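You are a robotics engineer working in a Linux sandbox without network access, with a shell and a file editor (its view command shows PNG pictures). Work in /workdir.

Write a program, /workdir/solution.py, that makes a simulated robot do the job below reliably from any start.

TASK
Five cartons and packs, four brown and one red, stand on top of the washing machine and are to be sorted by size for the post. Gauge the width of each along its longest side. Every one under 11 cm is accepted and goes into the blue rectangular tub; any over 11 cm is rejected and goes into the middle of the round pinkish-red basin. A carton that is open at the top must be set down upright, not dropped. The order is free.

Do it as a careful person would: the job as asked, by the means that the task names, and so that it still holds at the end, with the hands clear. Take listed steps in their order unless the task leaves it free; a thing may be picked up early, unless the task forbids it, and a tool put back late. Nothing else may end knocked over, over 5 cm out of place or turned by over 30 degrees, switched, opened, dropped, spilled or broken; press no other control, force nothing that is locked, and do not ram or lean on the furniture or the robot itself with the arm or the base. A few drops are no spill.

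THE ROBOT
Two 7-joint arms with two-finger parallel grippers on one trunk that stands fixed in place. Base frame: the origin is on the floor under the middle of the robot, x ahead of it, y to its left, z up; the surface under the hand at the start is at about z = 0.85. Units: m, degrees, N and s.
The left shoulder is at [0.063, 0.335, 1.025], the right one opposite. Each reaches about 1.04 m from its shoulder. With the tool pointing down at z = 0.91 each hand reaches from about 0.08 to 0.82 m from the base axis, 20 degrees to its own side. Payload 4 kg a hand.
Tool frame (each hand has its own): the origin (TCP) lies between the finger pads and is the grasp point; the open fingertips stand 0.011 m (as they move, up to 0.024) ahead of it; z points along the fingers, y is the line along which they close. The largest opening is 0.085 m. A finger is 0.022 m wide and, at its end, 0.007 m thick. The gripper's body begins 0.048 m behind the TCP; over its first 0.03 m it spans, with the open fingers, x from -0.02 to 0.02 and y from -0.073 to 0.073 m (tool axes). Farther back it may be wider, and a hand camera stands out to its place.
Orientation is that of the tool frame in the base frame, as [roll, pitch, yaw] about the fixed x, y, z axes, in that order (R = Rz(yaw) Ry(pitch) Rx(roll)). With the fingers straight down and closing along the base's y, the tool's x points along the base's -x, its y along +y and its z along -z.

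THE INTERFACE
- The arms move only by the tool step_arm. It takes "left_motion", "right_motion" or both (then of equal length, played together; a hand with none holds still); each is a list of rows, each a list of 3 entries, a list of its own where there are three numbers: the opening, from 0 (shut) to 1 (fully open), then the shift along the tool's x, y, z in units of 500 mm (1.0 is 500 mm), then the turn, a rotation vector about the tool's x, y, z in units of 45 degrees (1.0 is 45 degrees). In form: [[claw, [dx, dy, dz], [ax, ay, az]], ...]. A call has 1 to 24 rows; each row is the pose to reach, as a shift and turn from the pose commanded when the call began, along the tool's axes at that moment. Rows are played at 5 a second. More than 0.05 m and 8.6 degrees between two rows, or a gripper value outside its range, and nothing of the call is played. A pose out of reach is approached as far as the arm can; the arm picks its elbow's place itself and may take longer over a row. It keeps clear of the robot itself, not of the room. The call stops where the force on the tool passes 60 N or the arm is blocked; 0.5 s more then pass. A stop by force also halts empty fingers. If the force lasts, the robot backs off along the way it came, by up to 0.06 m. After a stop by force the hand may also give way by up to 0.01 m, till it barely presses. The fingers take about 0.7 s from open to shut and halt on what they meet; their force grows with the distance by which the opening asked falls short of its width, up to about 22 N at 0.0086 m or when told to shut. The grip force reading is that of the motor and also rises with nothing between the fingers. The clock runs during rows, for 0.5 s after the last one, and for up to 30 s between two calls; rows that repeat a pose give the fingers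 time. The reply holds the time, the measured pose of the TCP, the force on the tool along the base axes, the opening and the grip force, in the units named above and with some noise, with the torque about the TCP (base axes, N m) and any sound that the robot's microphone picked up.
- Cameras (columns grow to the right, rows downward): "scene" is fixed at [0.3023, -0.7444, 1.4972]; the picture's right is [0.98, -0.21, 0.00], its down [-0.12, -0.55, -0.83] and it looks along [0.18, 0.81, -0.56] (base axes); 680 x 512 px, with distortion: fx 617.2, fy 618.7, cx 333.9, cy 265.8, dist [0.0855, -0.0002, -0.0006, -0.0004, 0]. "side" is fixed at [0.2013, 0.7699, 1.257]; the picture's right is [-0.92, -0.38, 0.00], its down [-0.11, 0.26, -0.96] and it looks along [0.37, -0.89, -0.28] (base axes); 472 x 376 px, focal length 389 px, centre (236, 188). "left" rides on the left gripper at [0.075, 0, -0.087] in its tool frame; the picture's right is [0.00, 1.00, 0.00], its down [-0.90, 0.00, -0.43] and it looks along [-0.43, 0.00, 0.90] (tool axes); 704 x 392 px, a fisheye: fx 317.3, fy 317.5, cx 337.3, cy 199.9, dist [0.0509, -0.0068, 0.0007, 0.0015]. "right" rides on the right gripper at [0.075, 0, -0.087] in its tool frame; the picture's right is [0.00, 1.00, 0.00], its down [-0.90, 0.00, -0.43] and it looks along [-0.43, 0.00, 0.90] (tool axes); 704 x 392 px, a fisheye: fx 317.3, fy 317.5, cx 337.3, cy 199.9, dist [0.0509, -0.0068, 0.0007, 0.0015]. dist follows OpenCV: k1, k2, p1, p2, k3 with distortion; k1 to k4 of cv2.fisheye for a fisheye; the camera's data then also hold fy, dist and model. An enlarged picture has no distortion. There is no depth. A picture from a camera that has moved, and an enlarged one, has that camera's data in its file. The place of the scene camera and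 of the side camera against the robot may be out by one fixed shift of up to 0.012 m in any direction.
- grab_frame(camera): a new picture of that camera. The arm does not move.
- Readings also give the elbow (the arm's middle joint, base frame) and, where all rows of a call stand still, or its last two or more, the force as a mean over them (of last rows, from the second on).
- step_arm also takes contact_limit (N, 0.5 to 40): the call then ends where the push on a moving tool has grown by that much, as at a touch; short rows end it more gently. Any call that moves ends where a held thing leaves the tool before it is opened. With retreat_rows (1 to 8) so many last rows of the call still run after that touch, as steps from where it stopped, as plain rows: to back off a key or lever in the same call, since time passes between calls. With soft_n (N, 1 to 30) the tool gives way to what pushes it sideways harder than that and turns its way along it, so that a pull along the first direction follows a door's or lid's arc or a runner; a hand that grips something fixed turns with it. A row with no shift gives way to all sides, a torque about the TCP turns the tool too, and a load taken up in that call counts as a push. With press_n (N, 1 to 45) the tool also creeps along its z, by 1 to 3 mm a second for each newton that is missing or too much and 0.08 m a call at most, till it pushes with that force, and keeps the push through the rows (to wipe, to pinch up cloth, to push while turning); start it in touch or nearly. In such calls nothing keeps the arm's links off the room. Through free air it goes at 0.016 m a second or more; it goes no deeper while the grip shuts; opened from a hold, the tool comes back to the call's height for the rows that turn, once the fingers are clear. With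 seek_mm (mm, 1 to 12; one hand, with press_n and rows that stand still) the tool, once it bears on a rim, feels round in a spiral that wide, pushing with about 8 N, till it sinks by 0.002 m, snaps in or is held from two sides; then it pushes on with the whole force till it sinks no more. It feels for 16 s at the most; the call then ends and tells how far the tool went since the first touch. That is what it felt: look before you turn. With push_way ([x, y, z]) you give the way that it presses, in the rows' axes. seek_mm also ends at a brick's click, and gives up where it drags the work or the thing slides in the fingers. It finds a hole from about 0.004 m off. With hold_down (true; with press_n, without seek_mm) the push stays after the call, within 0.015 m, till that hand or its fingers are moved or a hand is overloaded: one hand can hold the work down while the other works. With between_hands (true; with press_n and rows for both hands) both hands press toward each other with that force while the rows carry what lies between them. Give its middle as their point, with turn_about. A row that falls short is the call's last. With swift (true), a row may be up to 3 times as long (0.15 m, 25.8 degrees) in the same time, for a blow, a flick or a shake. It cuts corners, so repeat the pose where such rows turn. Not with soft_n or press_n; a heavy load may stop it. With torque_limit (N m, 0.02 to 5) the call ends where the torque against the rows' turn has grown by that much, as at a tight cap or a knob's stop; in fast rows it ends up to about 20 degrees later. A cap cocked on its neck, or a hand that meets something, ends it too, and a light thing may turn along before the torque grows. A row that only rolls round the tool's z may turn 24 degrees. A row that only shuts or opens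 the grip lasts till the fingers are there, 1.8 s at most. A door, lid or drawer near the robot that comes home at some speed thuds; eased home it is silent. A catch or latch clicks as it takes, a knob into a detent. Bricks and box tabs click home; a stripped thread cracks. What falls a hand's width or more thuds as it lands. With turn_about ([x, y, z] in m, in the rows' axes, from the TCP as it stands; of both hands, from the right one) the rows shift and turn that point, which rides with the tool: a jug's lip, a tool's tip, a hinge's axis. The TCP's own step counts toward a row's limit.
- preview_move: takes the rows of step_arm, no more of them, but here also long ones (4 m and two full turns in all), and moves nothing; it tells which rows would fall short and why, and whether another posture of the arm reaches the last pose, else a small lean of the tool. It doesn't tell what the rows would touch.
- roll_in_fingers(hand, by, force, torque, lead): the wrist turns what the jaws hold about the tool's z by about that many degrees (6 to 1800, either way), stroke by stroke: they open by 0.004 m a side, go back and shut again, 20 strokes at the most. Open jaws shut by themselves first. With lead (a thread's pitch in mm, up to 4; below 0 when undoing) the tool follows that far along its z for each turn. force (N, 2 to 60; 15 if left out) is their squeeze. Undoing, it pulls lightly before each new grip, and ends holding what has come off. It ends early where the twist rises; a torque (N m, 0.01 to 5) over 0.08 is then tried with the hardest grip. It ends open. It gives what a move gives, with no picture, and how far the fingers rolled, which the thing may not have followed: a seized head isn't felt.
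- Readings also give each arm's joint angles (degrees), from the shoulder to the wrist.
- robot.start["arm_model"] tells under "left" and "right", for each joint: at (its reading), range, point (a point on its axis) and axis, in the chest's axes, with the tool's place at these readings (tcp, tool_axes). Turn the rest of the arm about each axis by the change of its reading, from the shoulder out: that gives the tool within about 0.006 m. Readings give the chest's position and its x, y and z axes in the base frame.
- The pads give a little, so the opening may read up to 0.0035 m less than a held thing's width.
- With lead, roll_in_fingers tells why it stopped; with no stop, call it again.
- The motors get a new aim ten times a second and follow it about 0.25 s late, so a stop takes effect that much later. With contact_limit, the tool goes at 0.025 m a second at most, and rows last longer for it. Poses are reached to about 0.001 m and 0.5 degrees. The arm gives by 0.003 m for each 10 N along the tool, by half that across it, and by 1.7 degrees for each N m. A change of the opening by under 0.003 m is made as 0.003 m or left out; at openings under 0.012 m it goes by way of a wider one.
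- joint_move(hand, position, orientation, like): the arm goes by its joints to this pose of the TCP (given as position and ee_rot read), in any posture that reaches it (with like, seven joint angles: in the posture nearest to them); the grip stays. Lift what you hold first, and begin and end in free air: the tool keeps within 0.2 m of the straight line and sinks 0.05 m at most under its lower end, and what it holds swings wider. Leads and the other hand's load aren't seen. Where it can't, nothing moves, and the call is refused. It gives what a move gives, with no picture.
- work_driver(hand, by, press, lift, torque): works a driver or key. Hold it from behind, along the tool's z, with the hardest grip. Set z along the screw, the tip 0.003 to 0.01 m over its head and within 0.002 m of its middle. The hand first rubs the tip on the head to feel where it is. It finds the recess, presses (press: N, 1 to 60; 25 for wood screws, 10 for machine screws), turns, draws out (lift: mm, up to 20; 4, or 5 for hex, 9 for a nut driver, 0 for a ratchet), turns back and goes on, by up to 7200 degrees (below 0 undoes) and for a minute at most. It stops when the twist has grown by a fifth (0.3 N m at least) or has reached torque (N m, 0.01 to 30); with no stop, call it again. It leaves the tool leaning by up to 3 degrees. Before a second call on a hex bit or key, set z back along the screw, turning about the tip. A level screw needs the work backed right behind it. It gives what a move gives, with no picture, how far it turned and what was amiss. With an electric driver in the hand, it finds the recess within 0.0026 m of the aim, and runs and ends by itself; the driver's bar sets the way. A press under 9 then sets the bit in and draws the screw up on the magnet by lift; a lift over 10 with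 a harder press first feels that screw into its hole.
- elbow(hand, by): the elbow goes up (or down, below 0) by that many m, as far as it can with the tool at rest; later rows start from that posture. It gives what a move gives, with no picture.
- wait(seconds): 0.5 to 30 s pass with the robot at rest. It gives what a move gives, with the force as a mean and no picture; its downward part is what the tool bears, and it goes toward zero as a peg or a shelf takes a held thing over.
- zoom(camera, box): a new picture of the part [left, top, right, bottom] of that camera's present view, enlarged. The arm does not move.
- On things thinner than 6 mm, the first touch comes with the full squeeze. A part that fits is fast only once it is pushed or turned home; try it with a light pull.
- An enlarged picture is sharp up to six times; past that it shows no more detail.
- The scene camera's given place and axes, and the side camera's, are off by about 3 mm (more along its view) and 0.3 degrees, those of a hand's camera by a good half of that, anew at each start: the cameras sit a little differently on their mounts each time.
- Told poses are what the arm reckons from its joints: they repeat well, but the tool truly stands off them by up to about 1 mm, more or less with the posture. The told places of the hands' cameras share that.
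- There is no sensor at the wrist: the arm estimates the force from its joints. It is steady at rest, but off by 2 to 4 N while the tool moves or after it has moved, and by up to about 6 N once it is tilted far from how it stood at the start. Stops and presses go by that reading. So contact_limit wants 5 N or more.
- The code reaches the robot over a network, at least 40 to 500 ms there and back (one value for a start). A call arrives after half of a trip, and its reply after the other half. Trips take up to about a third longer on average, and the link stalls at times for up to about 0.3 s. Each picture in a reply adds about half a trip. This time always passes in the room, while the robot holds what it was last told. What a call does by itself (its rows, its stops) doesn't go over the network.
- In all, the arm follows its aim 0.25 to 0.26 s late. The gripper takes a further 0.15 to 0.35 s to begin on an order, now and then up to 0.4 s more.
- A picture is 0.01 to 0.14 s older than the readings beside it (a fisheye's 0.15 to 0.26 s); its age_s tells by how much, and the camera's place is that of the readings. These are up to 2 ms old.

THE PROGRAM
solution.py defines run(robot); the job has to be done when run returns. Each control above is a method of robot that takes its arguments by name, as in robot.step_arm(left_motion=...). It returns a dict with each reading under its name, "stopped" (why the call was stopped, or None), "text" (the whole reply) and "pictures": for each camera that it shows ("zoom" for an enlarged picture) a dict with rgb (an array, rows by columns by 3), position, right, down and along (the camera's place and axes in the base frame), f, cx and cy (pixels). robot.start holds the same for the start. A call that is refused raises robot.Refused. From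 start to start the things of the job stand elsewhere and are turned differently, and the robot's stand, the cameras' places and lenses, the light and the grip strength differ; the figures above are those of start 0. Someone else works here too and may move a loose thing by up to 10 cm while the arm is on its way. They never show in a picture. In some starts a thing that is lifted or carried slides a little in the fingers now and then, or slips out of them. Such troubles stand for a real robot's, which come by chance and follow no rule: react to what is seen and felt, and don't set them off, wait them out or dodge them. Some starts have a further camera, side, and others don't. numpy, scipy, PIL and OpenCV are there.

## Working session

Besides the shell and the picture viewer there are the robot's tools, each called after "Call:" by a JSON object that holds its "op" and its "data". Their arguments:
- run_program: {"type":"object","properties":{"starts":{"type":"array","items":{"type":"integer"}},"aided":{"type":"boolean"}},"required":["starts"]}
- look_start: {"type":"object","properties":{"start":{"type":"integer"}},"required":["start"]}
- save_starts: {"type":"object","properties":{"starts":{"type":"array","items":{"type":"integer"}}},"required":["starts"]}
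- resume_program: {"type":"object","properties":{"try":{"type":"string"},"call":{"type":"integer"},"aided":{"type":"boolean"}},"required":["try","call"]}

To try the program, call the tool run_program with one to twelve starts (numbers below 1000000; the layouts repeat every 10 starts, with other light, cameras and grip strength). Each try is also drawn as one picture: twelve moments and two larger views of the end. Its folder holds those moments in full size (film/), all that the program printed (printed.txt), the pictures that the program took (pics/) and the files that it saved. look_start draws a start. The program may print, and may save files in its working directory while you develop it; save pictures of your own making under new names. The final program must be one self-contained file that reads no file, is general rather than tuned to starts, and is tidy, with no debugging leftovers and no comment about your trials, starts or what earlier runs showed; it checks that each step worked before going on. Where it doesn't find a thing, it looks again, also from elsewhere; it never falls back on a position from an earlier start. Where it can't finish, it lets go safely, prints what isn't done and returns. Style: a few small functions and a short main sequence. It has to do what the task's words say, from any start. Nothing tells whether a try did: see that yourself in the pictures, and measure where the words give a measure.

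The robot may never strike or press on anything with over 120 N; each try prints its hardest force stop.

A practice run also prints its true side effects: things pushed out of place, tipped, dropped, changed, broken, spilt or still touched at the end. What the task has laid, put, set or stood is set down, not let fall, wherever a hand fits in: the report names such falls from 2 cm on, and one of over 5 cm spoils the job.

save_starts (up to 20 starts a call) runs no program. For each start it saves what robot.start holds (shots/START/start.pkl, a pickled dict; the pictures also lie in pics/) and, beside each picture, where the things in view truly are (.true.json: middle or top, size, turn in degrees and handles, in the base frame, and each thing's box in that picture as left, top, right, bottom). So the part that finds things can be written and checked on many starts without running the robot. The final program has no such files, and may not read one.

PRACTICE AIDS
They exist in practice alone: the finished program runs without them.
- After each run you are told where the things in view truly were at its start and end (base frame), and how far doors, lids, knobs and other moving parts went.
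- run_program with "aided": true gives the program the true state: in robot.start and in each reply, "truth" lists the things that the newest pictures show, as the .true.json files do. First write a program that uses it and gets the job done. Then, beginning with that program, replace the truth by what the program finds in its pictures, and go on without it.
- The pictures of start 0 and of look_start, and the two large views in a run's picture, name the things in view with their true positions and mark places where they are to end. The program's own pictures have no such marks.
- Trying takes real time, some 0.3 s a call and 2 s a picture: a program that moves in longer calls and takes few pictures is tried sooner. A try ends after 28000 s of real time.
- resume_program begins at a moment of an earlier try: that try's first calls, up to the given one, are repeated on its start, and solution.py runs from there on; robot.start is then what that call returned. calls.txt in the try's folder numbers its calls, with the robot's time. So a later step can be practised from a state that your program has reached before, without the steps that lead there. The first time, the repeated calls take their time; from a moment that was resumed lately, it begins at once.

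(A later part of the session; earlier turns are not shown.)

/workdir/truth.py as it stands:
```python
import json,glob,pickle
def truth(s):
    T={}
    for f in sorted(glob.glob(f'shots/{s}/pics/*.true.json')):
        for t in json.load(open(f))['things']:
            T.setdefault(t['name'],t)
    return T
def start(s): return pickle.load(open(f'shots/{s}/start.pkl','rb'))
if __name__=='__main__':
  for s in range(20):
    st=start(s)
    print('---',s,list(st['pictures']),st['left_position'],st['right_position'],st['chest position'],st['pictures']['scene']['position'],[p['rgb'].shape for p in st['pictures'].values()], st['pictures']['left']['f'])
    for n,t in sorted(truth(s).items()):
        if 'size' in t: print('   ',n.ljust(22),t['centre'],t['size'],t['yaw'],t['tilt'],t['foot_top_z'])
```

View /workdir/my/m_scene0.png

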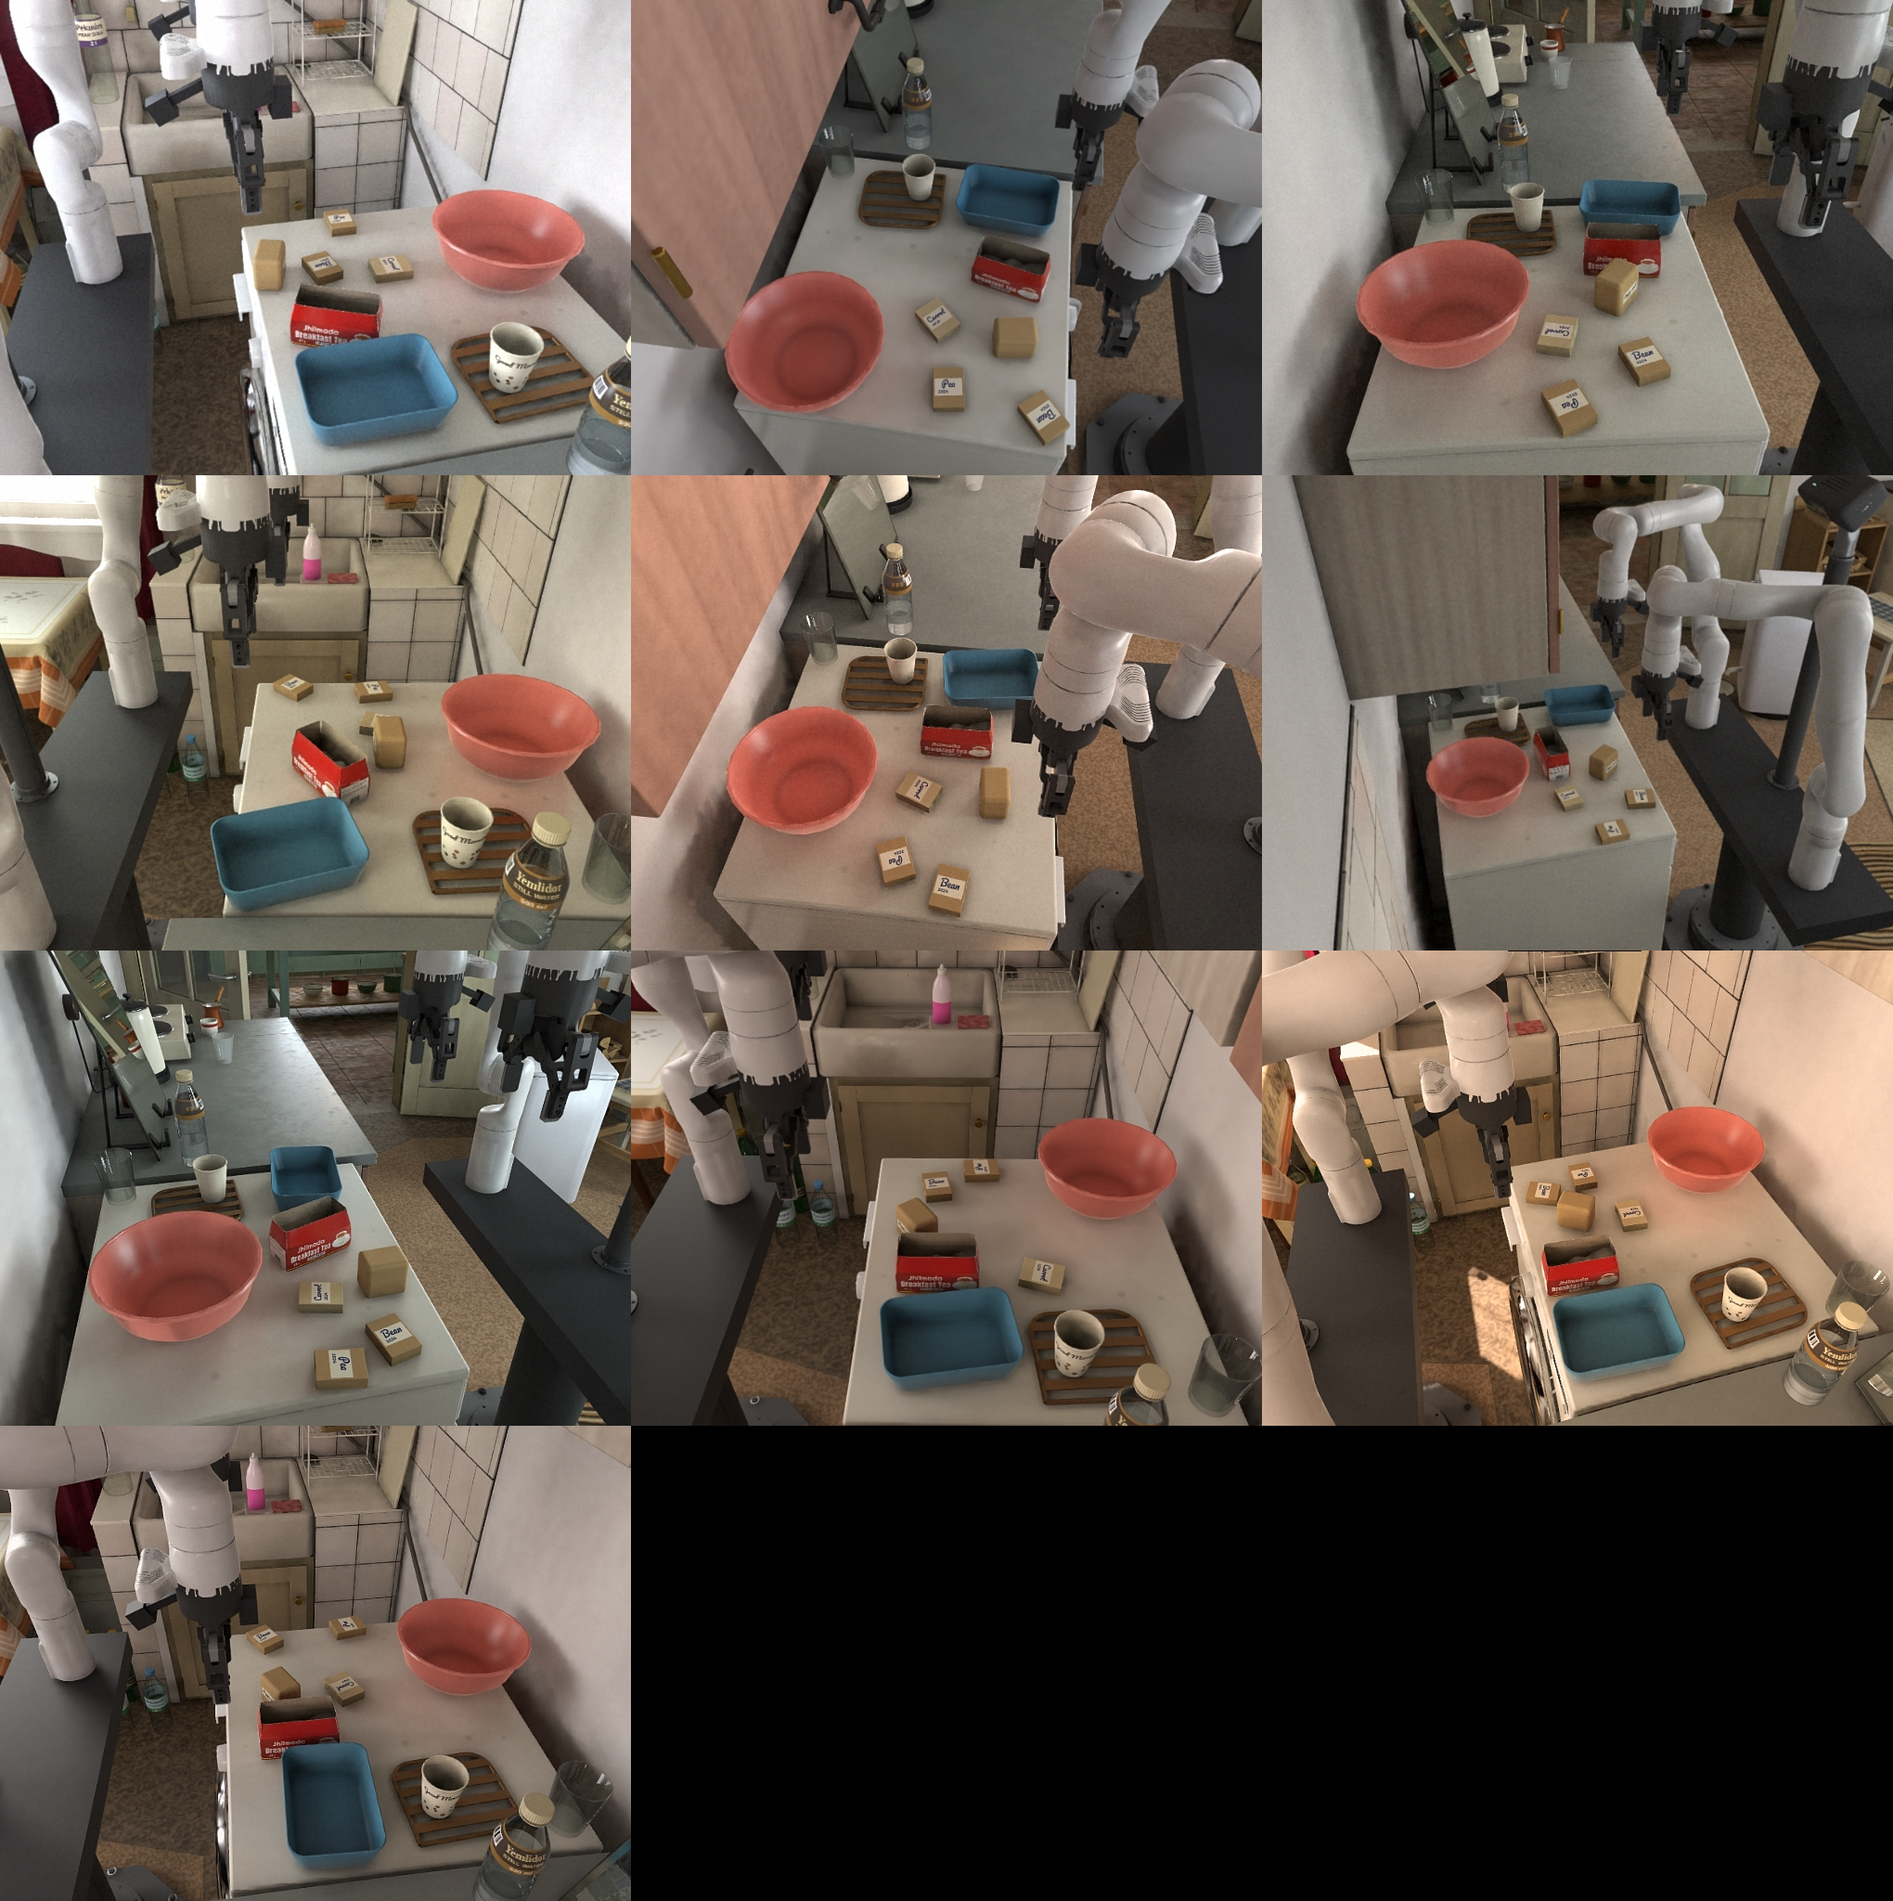

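View /workdir/my/m_left0.png

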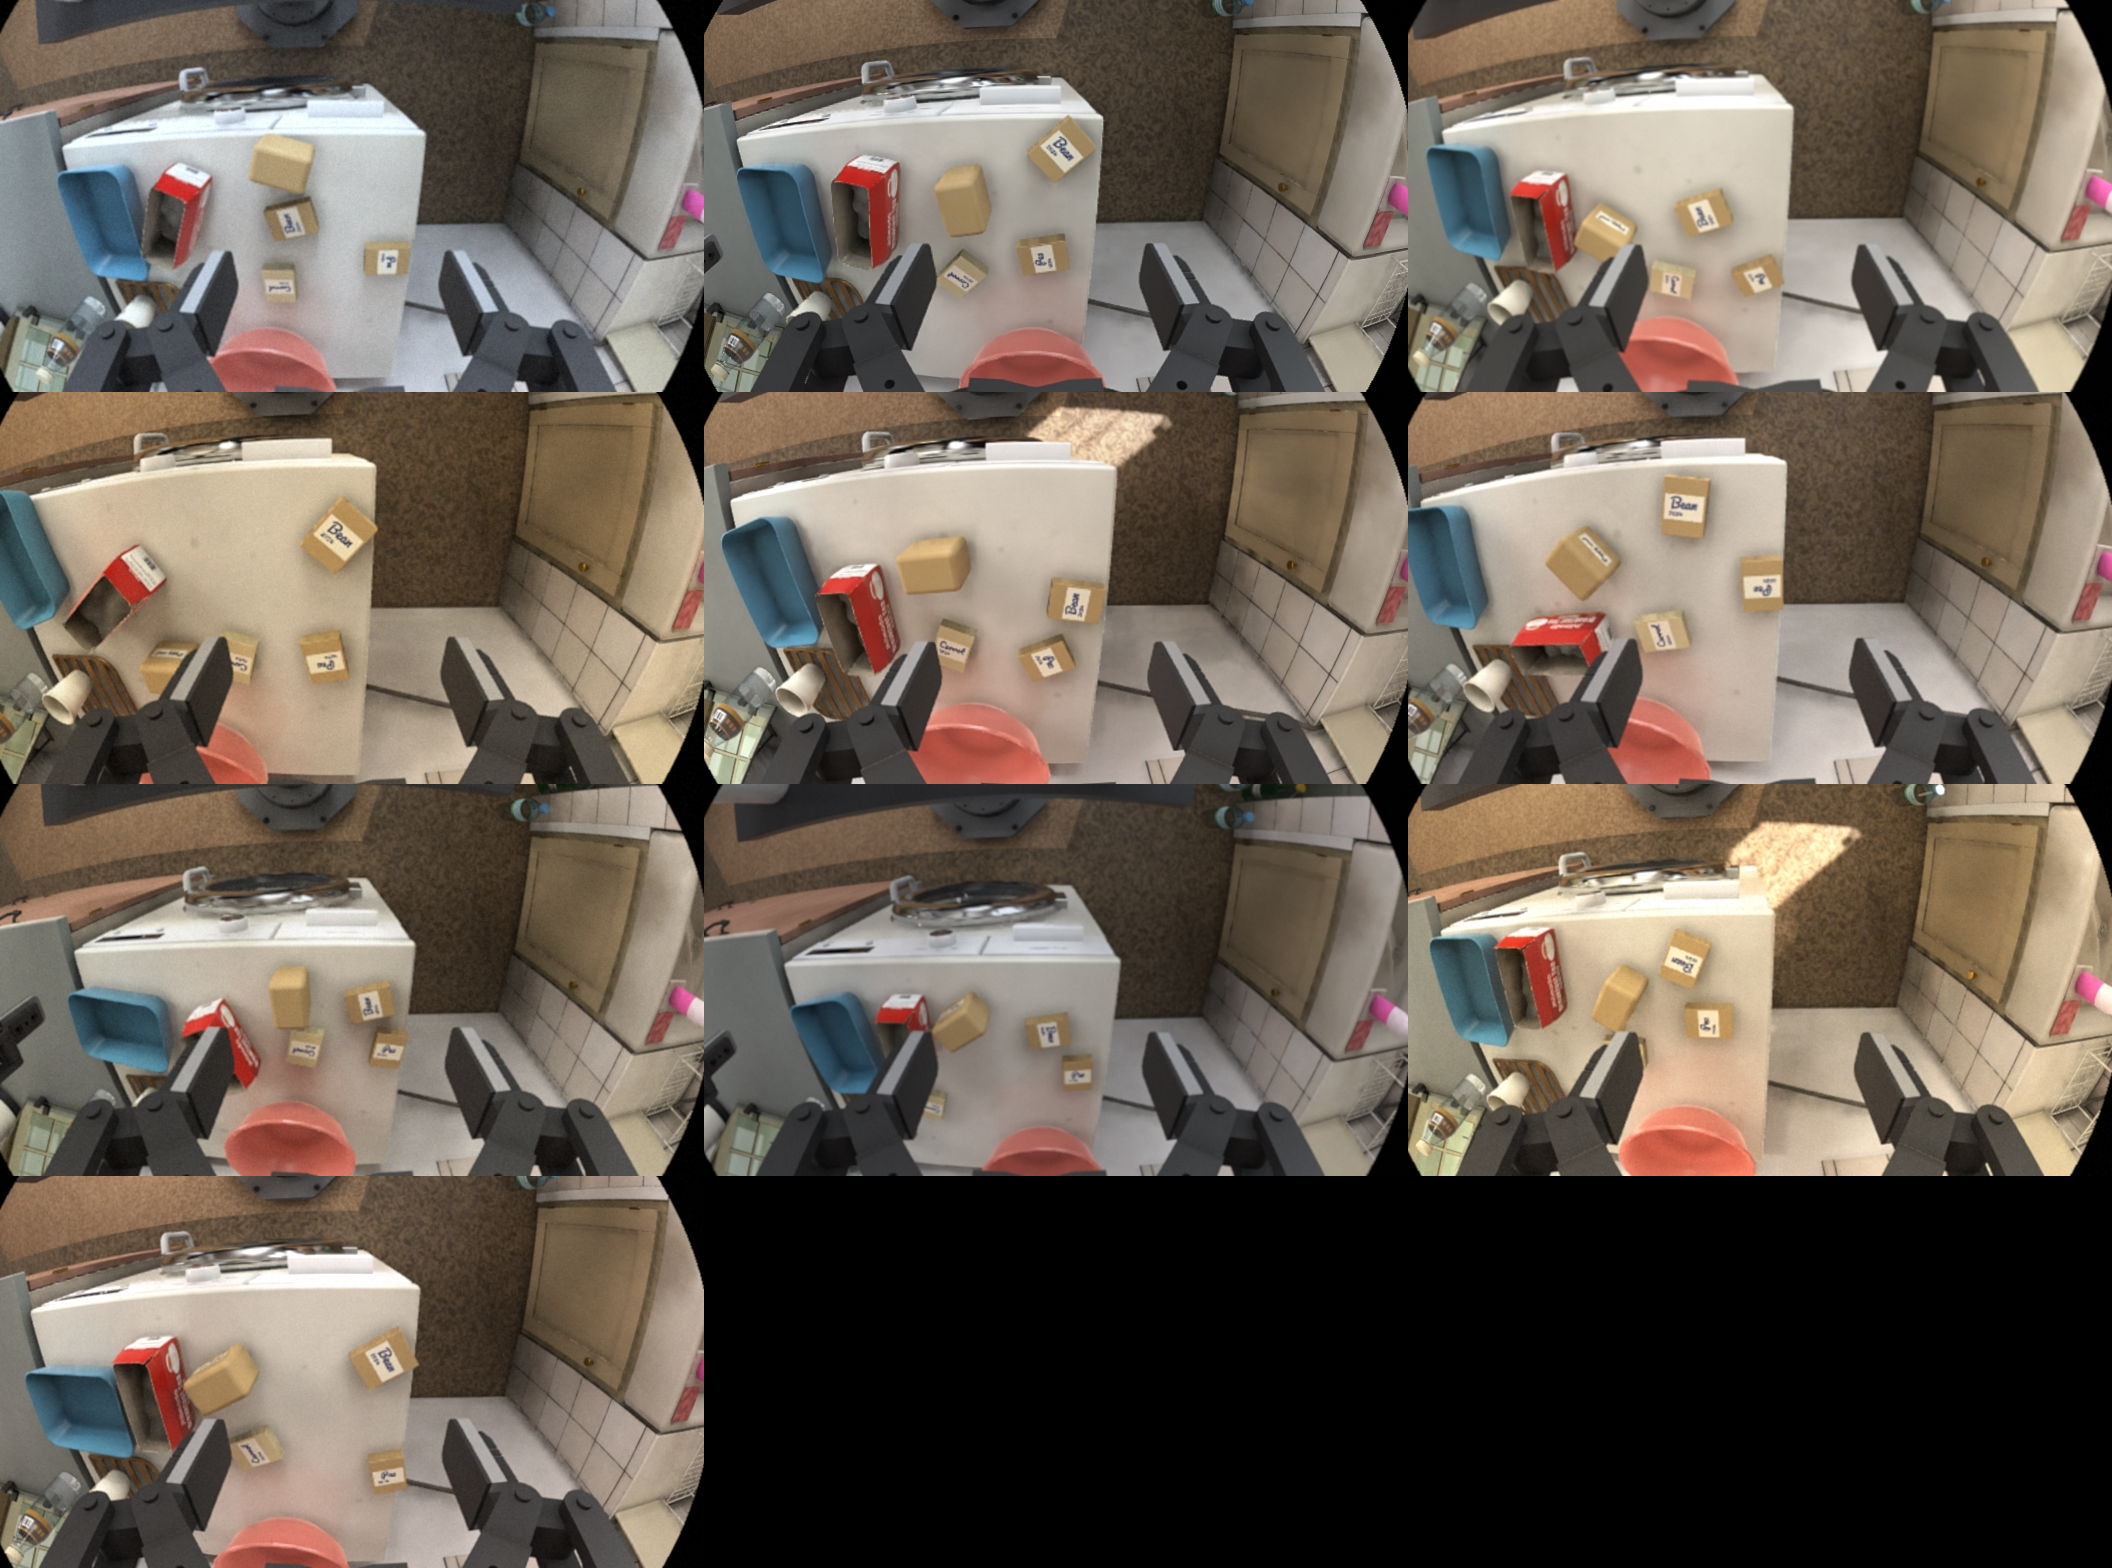

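```bash
cd /workdir; python3 -c "
from truth import *
import cv2,numpy as np
ims=[start(s)['pictures']['side']['rgb'] for s in range(12)]
M=np.vstack([np.hstack(ims[i*4:i*4+4]) for i in range(3)])
cv2.imwrite('my/m_side.png',M[:,:,::-1])
for s in range(20):
  p=start(s)['pictures']; print(s,p['side']['position'],p['side']['f'],p['scene']['f'],p['scene'].get('dist'),p['left']['f'],p['left']['cx'],p['left']['dist'])
"
```

```text
0 [0.2013 0.7699 1.257 ] 389.4 617.2 [ 0.0855 -0.0002 -0.0006 -0.0004  0.    ] 317.3 337.3 [ 0.0509 -0.0068  0.0007  0.0015]
1 [-0.018   0.6381  1.2448] 507.7 608.4 [ 0.0855 -0.0002 -0.0006 -0.0004  0.    ] 317.3 337.3 [ 0.0509 -0.0068  0.0007  0.0015]
2 [ 0.2915 -0.746   1.4109] 439.1 610.3 [ 0.0855 -0.0002 -0.0006 -0.0004  0.    ] 317.3 337.3 [ 0.0509 -0.0068  0.0007  0.0015]
3 [-0.1523 -1.0285  1.392 ] 516.5 613.9 [ 0.0855 -0.0002 -0.0006 -0.0004  0.    ] 317.3 337.3 [ 0.0509 -0.0068  0.0007  0.0015]
4 [0.6835 1.1073 1.479 ] 516.5 567.2 [ 0.0855 -0.0002 -0.0006 -0.0004  0.    ] 317.3 337.3 [ 0.0509 -0.0068  0.0007  0.0015]
5 [0.7602 0.7416 1.2987] 379.7 692.6 [ 0.0855 -0.0002 -0.0006 -0.0004  0.    ] 317.3 337.3 [ 0.0509 -0.0068  0.0007  0.0015]
6 [-0.1436  0.8296  1.4997] 516.5 568.0 [ 0.0855 -0.0002 -0.0006 -0.0004  0.    ] 317.3 337.3 [ 0.0509 -0.0068  0.0007  0.0015]
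7 [-0.0992 -0.9445  1.3935] 516.5 627.7 [ 0.0855 -0.0002 -0.0006 -0.0004  0.    ] 317.3 337.3 [ 0.0509 -0.0068  0.0007  0.0015]
8 [0.0485 1.086  1.2466] 516.5 547.9 [ 0.0855 -0.0002 -0.0006 -0.0004  0.    ] 317.3 337.3 [ 0.0509 -0.0068  0.0007  0.0015]
9 [0.6145 0.8395 1.2342] 393.1 575.0 [ 0.0855 -0.0002 -0.0006 -0.0004  0.    ] 317.3 337.3 [ 0.0509 -0.0068  0.0007  0.0015]
10 [0.2259 0.7554 1.3376] 439.8 626.7 [ 0.0855 -0.0002 -0.0006 -0.0004  0.    ] 317.3 337.3 [ 0.0509 -0.0068  0.0007  0.0015]
11 [0.0857 0.7188 1.2777] 414.4 592.2 [ 0.0855 -0.0002 -0.0006 -0.0004  0.    ] 317.3 337.3 [ 0.0509 -0.0068  0.0007  0.0015]
12 [ 0.4917 -0.8169  1.3532] 469.3 577.8 [ 0.0855 -0.0002 -0.0006 -0.0004  0.    ] 317.3 337.3 [ 0.0509 -0.0068  0.0007  0.0015]
13 [-0.2277 -1.0022  1.2716] 516.5 512.7 [ 0.0855 -0.0002 -0.0006 -0.0004  0.    ] 317.3 337.3 [ 0.0509 -0.0068  0.0007  0.0015]
14 [0.2629 1.1241 1.2904] 516.5 577.4 [ 0.0855 -0.0002 -0.0006 -0.0004  0.    ] 317.3 337.3 [ 0.0509 -0.0068  0.0007  0.0015]
15 [0.0758 0.6157 1.2342] 498.9 692.6 [ 0.0855 -0.0002 -0.0006 -0.0004  0.    ] 317.3 337.3 [ 0.0509 -0.0068  0.0007  0.0015]
16 [ 0.0371 -0.6693  1.2592] 498.7 558.0 [ 0.0855 -0.0002 -0.0006 -0.0004  0.    ] 317.3 337.3 [ 0.0509 -0.0068  0.0007  0.0015]
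17 [0.3414 0.8453 1.392 ] 393.2 583.8 [ 0.0855 -0.0002 -0.0006 -0.0004  0.    ] 317.3 337.3 [ 0.0509 -0.0068  0.0007  0.0015]
18 [ 0.3428 -0.8503  1.3425] 499.7 597.2 [ 0.0855 -0.0002 -0.0006 -0.0004  0.    ] 317.3 337.3 [ 0.0509 -0.0068  0.0007  0.0015]
19 [0.344  0.7933 1.2132] 391.6 692.6 [ 0.0855 -0.0002 -0.0006 -0.0004  0.    ] 317.3 337.3 [ 0.0509 -0.0068  0.0007  0.0015]
```

View /workdir/my/m_side.png

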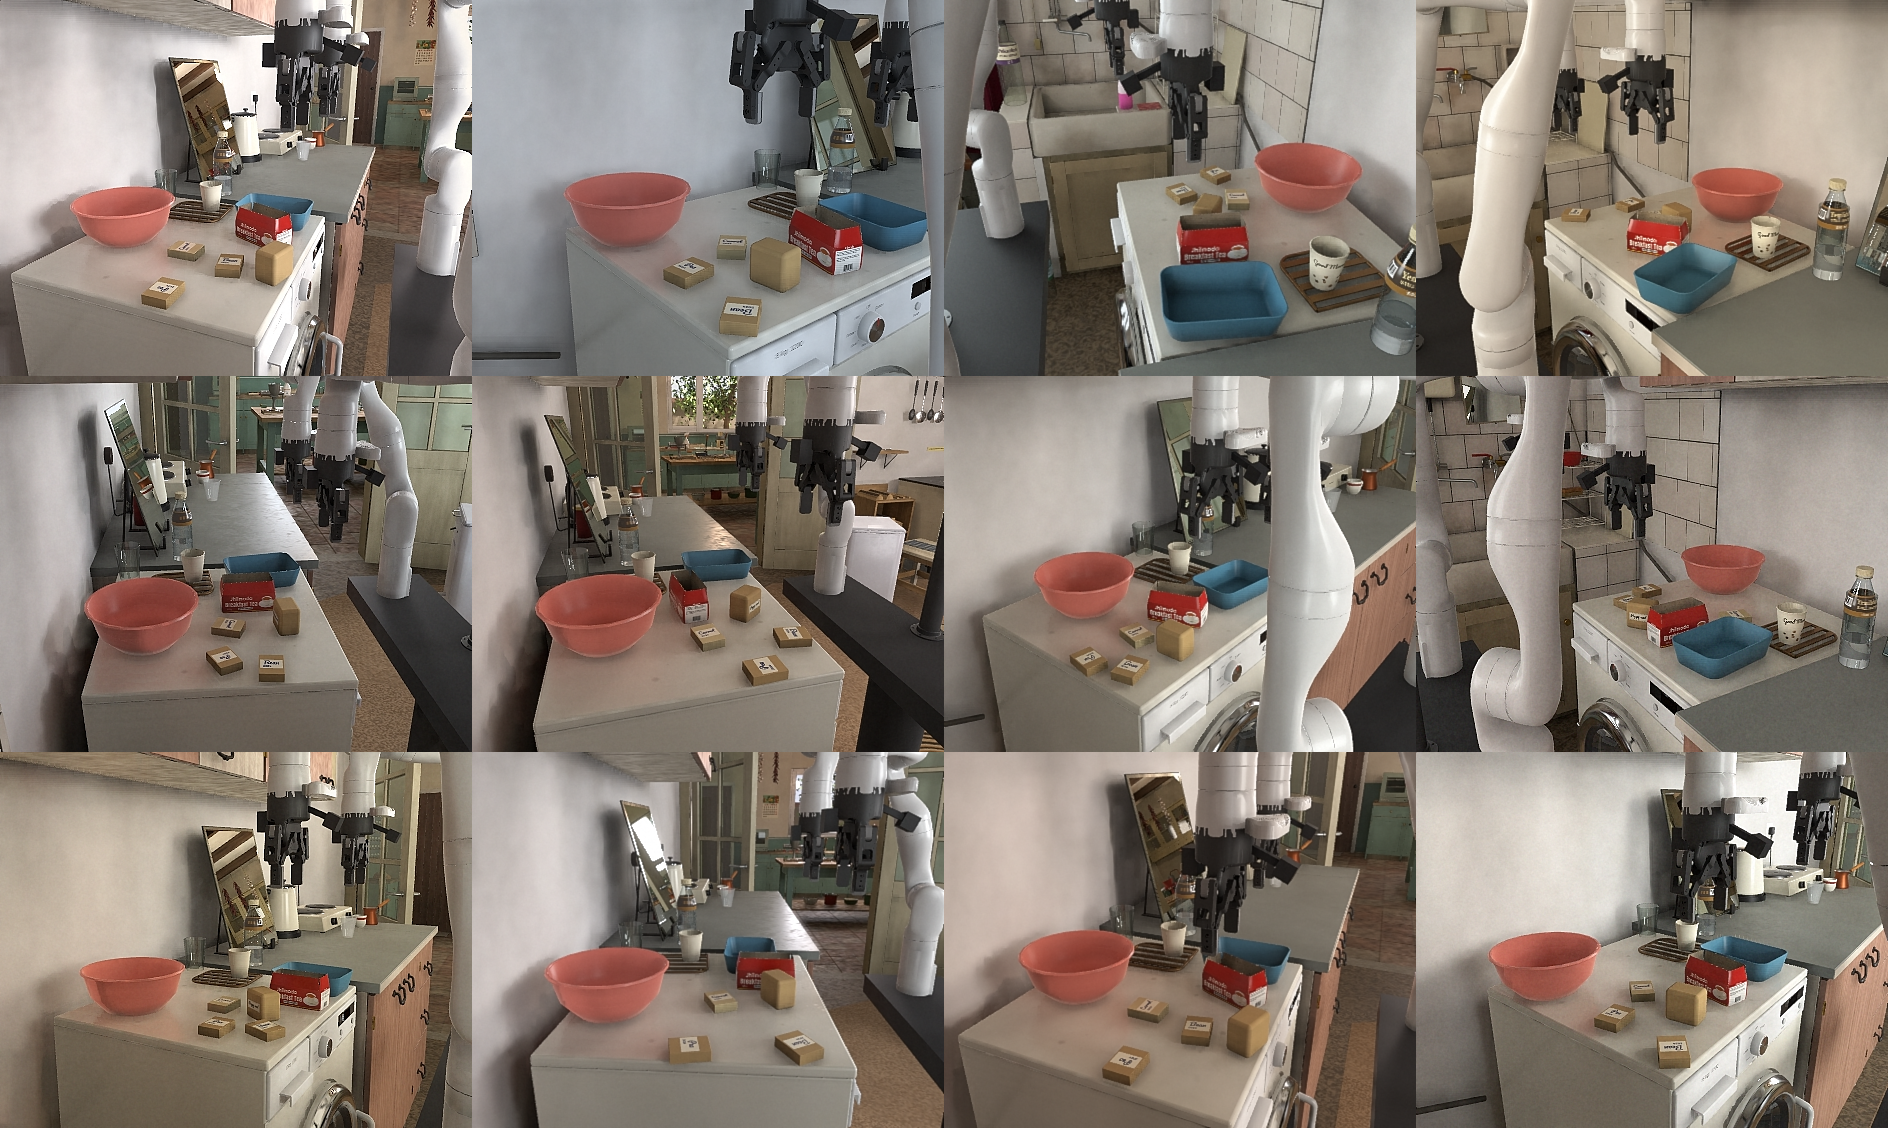

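View /workdir/shots/5/pics/000_scene.png

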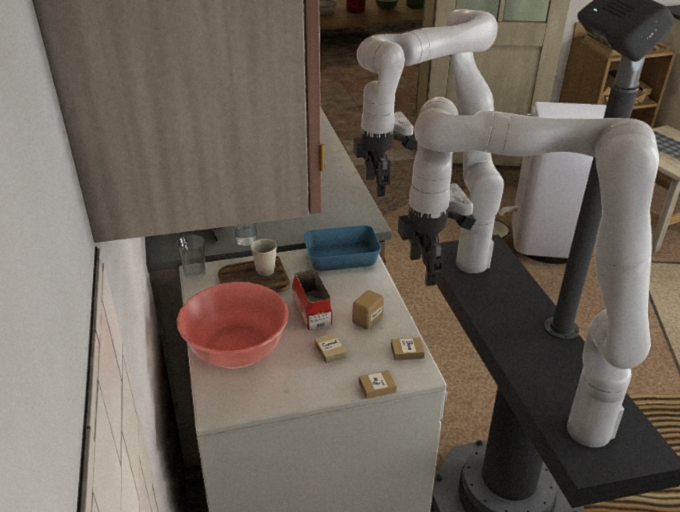

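```bash
cd /workdir; cat > geo.py <<'E'
import numpy as np, cv2
def rays(p,uv):
    uv=np.asarray(uv,float).reshape(-1,1,2)
    K=np.array([[p['f'],0,p['cx']],[0,p.get('fy',p['f']),p['cy']],[0,0,1]])
    if p.get('model')=='fisheye': n=cv2.fisheye.undistortPoints(uv,K,np.asarray(p['dist'],float))
    else: n=cv2.undistortPoints(uv,K,np.asarray(p.get('dist',np.zeros(5)),float))
    n=n.reshape(-1,2)
    d=n[:,:1]*p['right']+n[:,1:]*p['down']+p['along']
    return d/np.linalg.norm(d,axis=1,keepdims=True)
def project(p,P):
    P=np.asarray(P,float)
    q=(P-p['position'])@np.array([p['right'],p['down'],p['along']]).T
    z=np.maximum(q[...,2],1e-6); x=q[...,0]/z; y=q[...,1]/z
    r=np.hypot(x,y)+1e-12
    if p.get('model')=='fisheye':
        t=np.arctan(r);k=p['dist'];s=t*(1+k[0]*t**2+k[1]*t**4+k[2]*t**6+k[3]*t**8)/r
        x,y=x*s,y*s
    elif 'dist' in p:
        k1,k2,p1,p2,k3=p['dist'];s=1+k1*r**2+k2*r**4+k3*r**6
        x,y=x*s+2*p1*x*y+p2*(r*r+2*x*x),y*s+p1*(r*r+2*y*y)+2*p2*x*y
    return np.stack([p['cx']+p['f']*x,p['cy']+p.get('fy',p['f'])*y],-1)
E
python3 -c "
from truth import *
from geo import *
# lines in xz plane
obs=[(5,'scene',(320,212),0),(9,'side',(240,28),.05),(0,'side',(265,33),0),(8,'side',(265,30),.05),(8,'side',(150,5),.05)]
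A=[];b=[]
for s,c,uv,dx in obs:
    p=start(s)['pictures'][c];d=rays(p,[uv])[0];o=p['position']-[dx,0,0]
    n=np.array([-d[2],d[0]]);n/=np.linalg.norm(n);A.append(n);b.append(n@o[[0,2]])
x=np.linalg.lstsq(np.array(A),np.array(b),rcond=None)[0];print(x,np.array(A)@x-b)
p=start(5)['pictures']['scene']
for uv in [(320,212),(95,240)]:
  d=rays(p,[uv])[0];print(p['position']+d*(x[1]-p['position'][2])/d[2])
for uv in [(445,388),(197,432),(178,268)]:
  d=rays(p,[uv])[0];print(p['position']+d*(.85-p['position'][2])/d[2])
"
```

```text
[0.65606851 1.41428332] [-0.00457561 -0.00564352  0.01907814 -0.01269308 -0.00532848]
[0.66092942 0.32910019 1.41428332]
[0.99469488 0.32863111 1.41428332]
[0.35679879 0.22070822 0.85      ]
[0.90305116 0.21429746 0.85      ]
[ 0.90608323 -0.38493241  0.85      ]
```

```bash
cd /workdir; cat > lib0.py <<'E'
import numpy as np, cv2, pickle, time
from scipy.spatial.transform import Rotation as Rot
DOWN=np.diag([-1.,1.,-1.])
def axes(pose):
    return Rot.from_euler('ZY',[pose[3],-pose[4]],degrees=True).as_matrix()@DOWN
class Hand:
    def __init__(s,robot,side):
        s.robot,s.side=robot,side; s.grip=1.0; s.last=robot.start
        s.pose=np.array([*robot.start[side+'_position'],0,0.]); s.read(robot.start)
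    def read(s,r):
        s.last=r
        s.R=Rot.from_euler('xyz',r[s.side+'_ee_rot'],degrees=True).as_matrix()
        h=np.degrees(np.arctan2(-s.R[0,1],s.R[1,1])); h=s.pose[3]+(h-s.pose[3]+180)%360-180
        f=np.array([np.cos(np.radians(h)),np.sin(np.radians(h)),0])
        s.pose=np.array([*r[s.side+'_position'],h,np.degrees(np.arctan2(f@s.R[:,2],-s.R[2,2]))])
    def rows(s,poses):
        return [[float(s.grip),(s.R.T@(q[:3]-s.pose[:3])/.5).tolist(),(Rot.from_matrix(s.R.T@axes(q)).as_rotvec(degrees=True)/45).tolist()] for q in poses]
    def go(s,*goals,step=.04,grip=None,**kw):
        if grip is not None: s.grip=grip
        path=[];a=s.pose
        for g in goals:
            g=np.array(g,float)
            n=int(max(np.linalg.norm(g[:3]-a[:3])/step,np.linalg.norm(g[3:]-a[3:])/7.5))+1
            path+=[a+(g-a)*k/n for k in range(1,n+1)];a=g
        while path:
            r=s.robot.step_arm(**{s.side+'_motion':s.rows(path[:22])},**kw);s.read(r);path=path[22:]
            if r['stopped']: print('STOP',r['stopped']);break
        return r
def brief(r,side):
    return {k.split('_',1)[1]:v for k,v in r.items() if k.startswith(side+'_')}
E
cp lib0.py solution.py; cat >> solution.py <<'E'
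def run(robot):
    L,R=Hand(robot,'left'),Hand(robot,'right')
    t=time.time()
    r=L.go([.45,.15,1.10,0,0]); print(r['text'],list(r['pictures']),time.time()-t)
    r=R.go([.42,-.22,1.05,-10,0]); print(list(r['pictures']),time.time()-t)
    z=robot.zoom(camera='right',box=[200,60,480,340]); print(z['text'],{k:v for k,v in z['pictures']['zoom'].items() if k!='rgb'},z['pictures']['zoom']['rgb'].shape,time.time()-t)
    r=R.go([.36,-.2,1.1,-90,0]); print(brief(r,'right'))
    r=L.go([.36,.2,1.1,90,0]); print(brief(r,'left'))
    z=robot.zoom(camera='scene',box=[150,50,400,330])
    r=R.go([.36,-.2,1.1,-90,0],grip=.058/.085);print(brief(r,'right'))
    z=robot.zoom(camera='scene',box=[150,50,400,330])
    r=R.go([.36,-.2,1.1,0,0],grip=1)
    z=robot.zoom(camera='scene',box=[150,50,400,330])
    z=robot.zoom(camera='scene',box=[300,290,430,390])
    z=robot.zoom(camera='side',box=[220,180,320,260])
    z=robot.zoom(camera='side',box=[60,170,190,260])
    z=robot.zoom(camera='scene',box=[300,350,510,500])
    print(robot.preview_move(right_motion=R.rows([np.array([.6,-.1,1.0,-90,0]),np.array([.8,0,1.0,-160,-35]),np.array([.88,0.08,1.0,-160,-35])]))['text'])
E
```

```text
(no output)
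```

Call:
{"op": "run_program", "data": {"starts": [0], "aided": true}}

```text
start 0: the program ran to its end; ended at 14 s after 15 calls; force stops 0; side effects: none; picture: runs/002_start0/film.png
truly, at the start (base frame, m): tea box middle [0.476, -0.089, 0.889], turned 156.0 degrees; plastic basin middle [0.806, 0.021, 0.899], turned -85.0 degrees; bean seed box middle [0.492, 0.082, 0.86], turned -166.0 degrees; plastic tub middle [0.49, -0.23, 0.877], turned 0.0 degrees; pea seed box middle [0.563, 0.227, 0.86], turned 1.0 degrees; carrot seed box middle [0.614, 0.053, 0.86], turned -90.0 degrees; poppy seed parcel middle [0.395, 0.079, 0.884], turned 73.0 degrees; washing machine power button middle [0.359, -0.178, 0.76], slid to -0.0 (shut 0.0, open 0.002); washing machine program dial middle [0.351, -0.023, 0.776], turned to -0.0 degrees (shut 0.0, open 315.0); washing machine soap drawer middle [0.442, 0.158, 0.77], slid to 0.0 (shut 0.0, open 0.2); paper cup middle [0.69, -0.235, 0.898], turned -10.0 degrees
truly, at the end (base frame, m): tea box middle [0.476, -0.089, 0.889], turned 156.0 degrees; plastic basin middle [0.806, 0.021, 0.899], turned -85.0 degrees; bean seed box middle [0.492, 0.082, 0.86], turned -166.0 degrees; plastic tub middle [0.49, -0.23, 0.877], turned 0.0 degrees; pea seed box middle [0.563, 0.227, 0.86], turned 1.0 degrees; carrot seed box middle [0.614, 0.053, 0.86], turned -90.0 degrees; poppy seed parcel middle [0.395, 0.079, 0.884], turned 73.0 degrees; washing machine power button middle [0.359, -0.178, 0.76], slid to -0.0 (shut 0.0, open 0.002); washing machine soap drawer middle [0.442, 0.158, 0.77], slid to 0.0 (shut 0.0, open 0.2); washing machine program dial middle [0.351, -0.023, 0.776], turned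 to -0.0 degrees (shut 0.0, open 315.0); paper cup middle [0.69, -0.235, 0.898], turned -10.0 degrees; bottle cap middle [0.72, -0.388, 1.064], turned -20.0 degrees; small water bottle middle [0.72, -0.388, 0.964], turned -20.0 degrees; metal trivet middle [0.725, -0.215, 0.854], turned 4.0 degrees
truly, parts that move: washing machine power button slides from 0 (shut) to 2 (open) mm: -0 at the start, -0 to -0 on the way, -0 at the end; washing machine program dial turns from 0 (shut) to 315 (open) degrees: -0 at the start, -0 to -0 on the way, -0 at the end; washing machine soap drawer slides from 0 (shut) to 200 (open) mm: 0 at the start, 0 to 0 on the way, 0 at the end; washing machine start button slides from 0 (shut) to 2 (open) mm: -0 at the start, -0 to -0 on the way, -0 at the end
t: 1.5
left_position: [0.4505, 0.1503, 1.0998]
left_ee_rot: [180.0, -0.1, -179.9]
left_contact_force: [1.0, 0.6, -1.5]
left_moment: [0.08, 0.27, 0.13]
left_opening: 0.0851
left_finger_force: 0.0
left_joint angles: [26.4, 16.0, 2.7, 77.5, -0.8, 86.5, 156.1]
left_elbow: [0.1671, 0.2829, 1.429]
right_position: [0.3441, -0.1498, 1.1712]
right_ee_rot: [-180.0, -0.1, 179.9]
right_contact_force: [-0.6, -0.3, 0.0]
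right_moment: [0.05, 0.02, -0.01]
right_opening: 0.0851
right_finger_force: 0.1
right_joint angles: [32.0, 3.3, -0.1, 80.1, -0.1, 96.6, 147.8]
right_elbow: [0.084, -0.3219, 1.4451]
left joints allow a turn about the tool's z of: [20.0, -360.0]
chest position: [-0.0001, 0.0002, 1.0247]
chest axes: [[1.0, 0.0, 0.0], [0.0, 1.0, 0.0], [0.0, 0.0, 1.0]] [] 1.9500281810760498
[] 3.6487205028533936
2.23 times; it has an f, cx and cy of its own {'position': array([ 0.3459, -0.2077,  1.1377]), 'right': array([0.176 , 0.9844, 0.0055]), 'down': array([ 0.8872, -0.161 ,  0.4324]), 'along': array([ 0.4265, -0.0711, -0.9017]), 'f': 706.6, 'cx': 344.3, 'cy': 351.6, 'age_s': 0.2} (704, 704, 3) 4.645448923110962
{'position': [0.3598, -0.1995, 1.0996], 'ee_rot': [179.9, 0.2, 90.0], 'contact_force': [-0.6, 0.6, -0.9], 'moment': [-0.14, -0.1, 0.09], 'opening': 0.0851, 'finger_force': 0.0, 'joint angles': [30.2, 1.8, 6.9, 94.8, 0.0, 83.4, 66.8], 'elbow': [0.0749, -0.328, 1.4449]}
{'position': [0.3589, 0.2001, 1.1002], 'ee_rot': [-179.9, 0.0, -90.2], 'contact_force': [1.3, 0.4, 1.1], 'moment': [0.1, 0.34, -0.02], 'opening': 0.0851, 'finger_force': 0.1, 'joint angles': [31.9, 1.6, 8.8, 94.9, -0.2, 83.4, 67.2], 'elbow': [0.0739, 0.328, 1.4448]}
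{'position': [0.36, -0.1994, 1.0997], 'ee_rot': [179.9, 0.2, 90.2], 'contact_force': [-1.0, 0.7, 0.2], 'moment': [-0.1, -0.11, 0.17], 'opening': 0.058, 'finger_force': 0.0, 'joint angles': [30.2, 1.9, 6.9, 94.7, 0.0, 83.4, 66.9], 'elbow': [0.075, -0.327, 1.4451]}
right hand would fall short: row 3 (row 3: joint 4 at its end (1 is at the shoulder); short by 0.043 m and 0.0 degrees; no clear posture reaches the last pose from here; it does with the tool turned by [24.0, -14.0, 12.0] degrees about the base axes)
```

```bash
cd /workdir; ls runs/002_start0 runs/002_start0/pics; cat runs/002_start0/calls.txt | cut -c1-150; python3 -c "
import cv2,glob,numpy as np
fs=sorted(glob.glob('runs/002_start0/pics/*zoom*.png'))
ims=[cv2.imread(f) for f in fs];print([(f,i.shape) for f,i in zip(fs,ims)])
def pad(i): 
  o=np.zeros((704,704,3),np.uint8);o[:i.shape[0],:i.shape[1]]=i;return o
ims=[pad(i) for i in ims]
cv2.imwrite('my/a.png',np.vstack([np.hstack(ims[0:2]),np.hstack(ims[2:4])]))
cv2.imwrite('my/b.png',np.vstack([np.hstack(ims[4:6]),np.hstack(ims[6:8])]))
"
```

```text
runs/002_start0:
calls.txt
film
film.png
pics
printed.txt
solution.py

runs/002_start0/pics:
000_left.json
000_left.png
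000_right.json
000_right.png
000_scene.json
000_scene.png
000_side.json
000_side.png
003_zoom.json
003_zoom.png
007_zoom.json
007_zoom.png
009_zoom.json
009_zoom.png
012_zoom.json
012_zoom.png
013_zoom.json
013_zoom.png
014_zoom.json
014_zoom.png
015_zoom.json
015_zoom.png
016_zoom.json
016_zoom.png
1 1.5 s step_arm
2 2.9 s step_arm
3 2.9 s zoom
4 5.7 s step_arm
5 8.8 s step_arm
6 8.8 s zoom
7 10.1 s step_arm
8 10.2 s zoom
9 13.2 s step_arm
10 13.3 s zoom
11 13.4 s zoom
12 13.5 s zoom
13 13.6 s zoom
14 13.6 s zoom
15 13.7 s preview_move
[('runs/002_start0/pics/003_zoom.png', (704, 704, 3)), ('runs/002_start0/pics/007_zoom.png', (513, 680, 3)), ('runs/002_start0/pics/009_zoom.png', (513, 680, 3)), ('runs/002_start0/pics/012_zoom.png', (513, 680, 3)), ('runs/002_start0/pics/013_zoom.png', (513, 680, 3)), ('runs/002_start0/pics/014_zoom.png', (376, 472, 3)), ('runs/002_start0/pics/015_zoom.png', (376, 472, 3)), ('runs/002_start0/pics/016_zoom.png', (513, 680, 3))]
```

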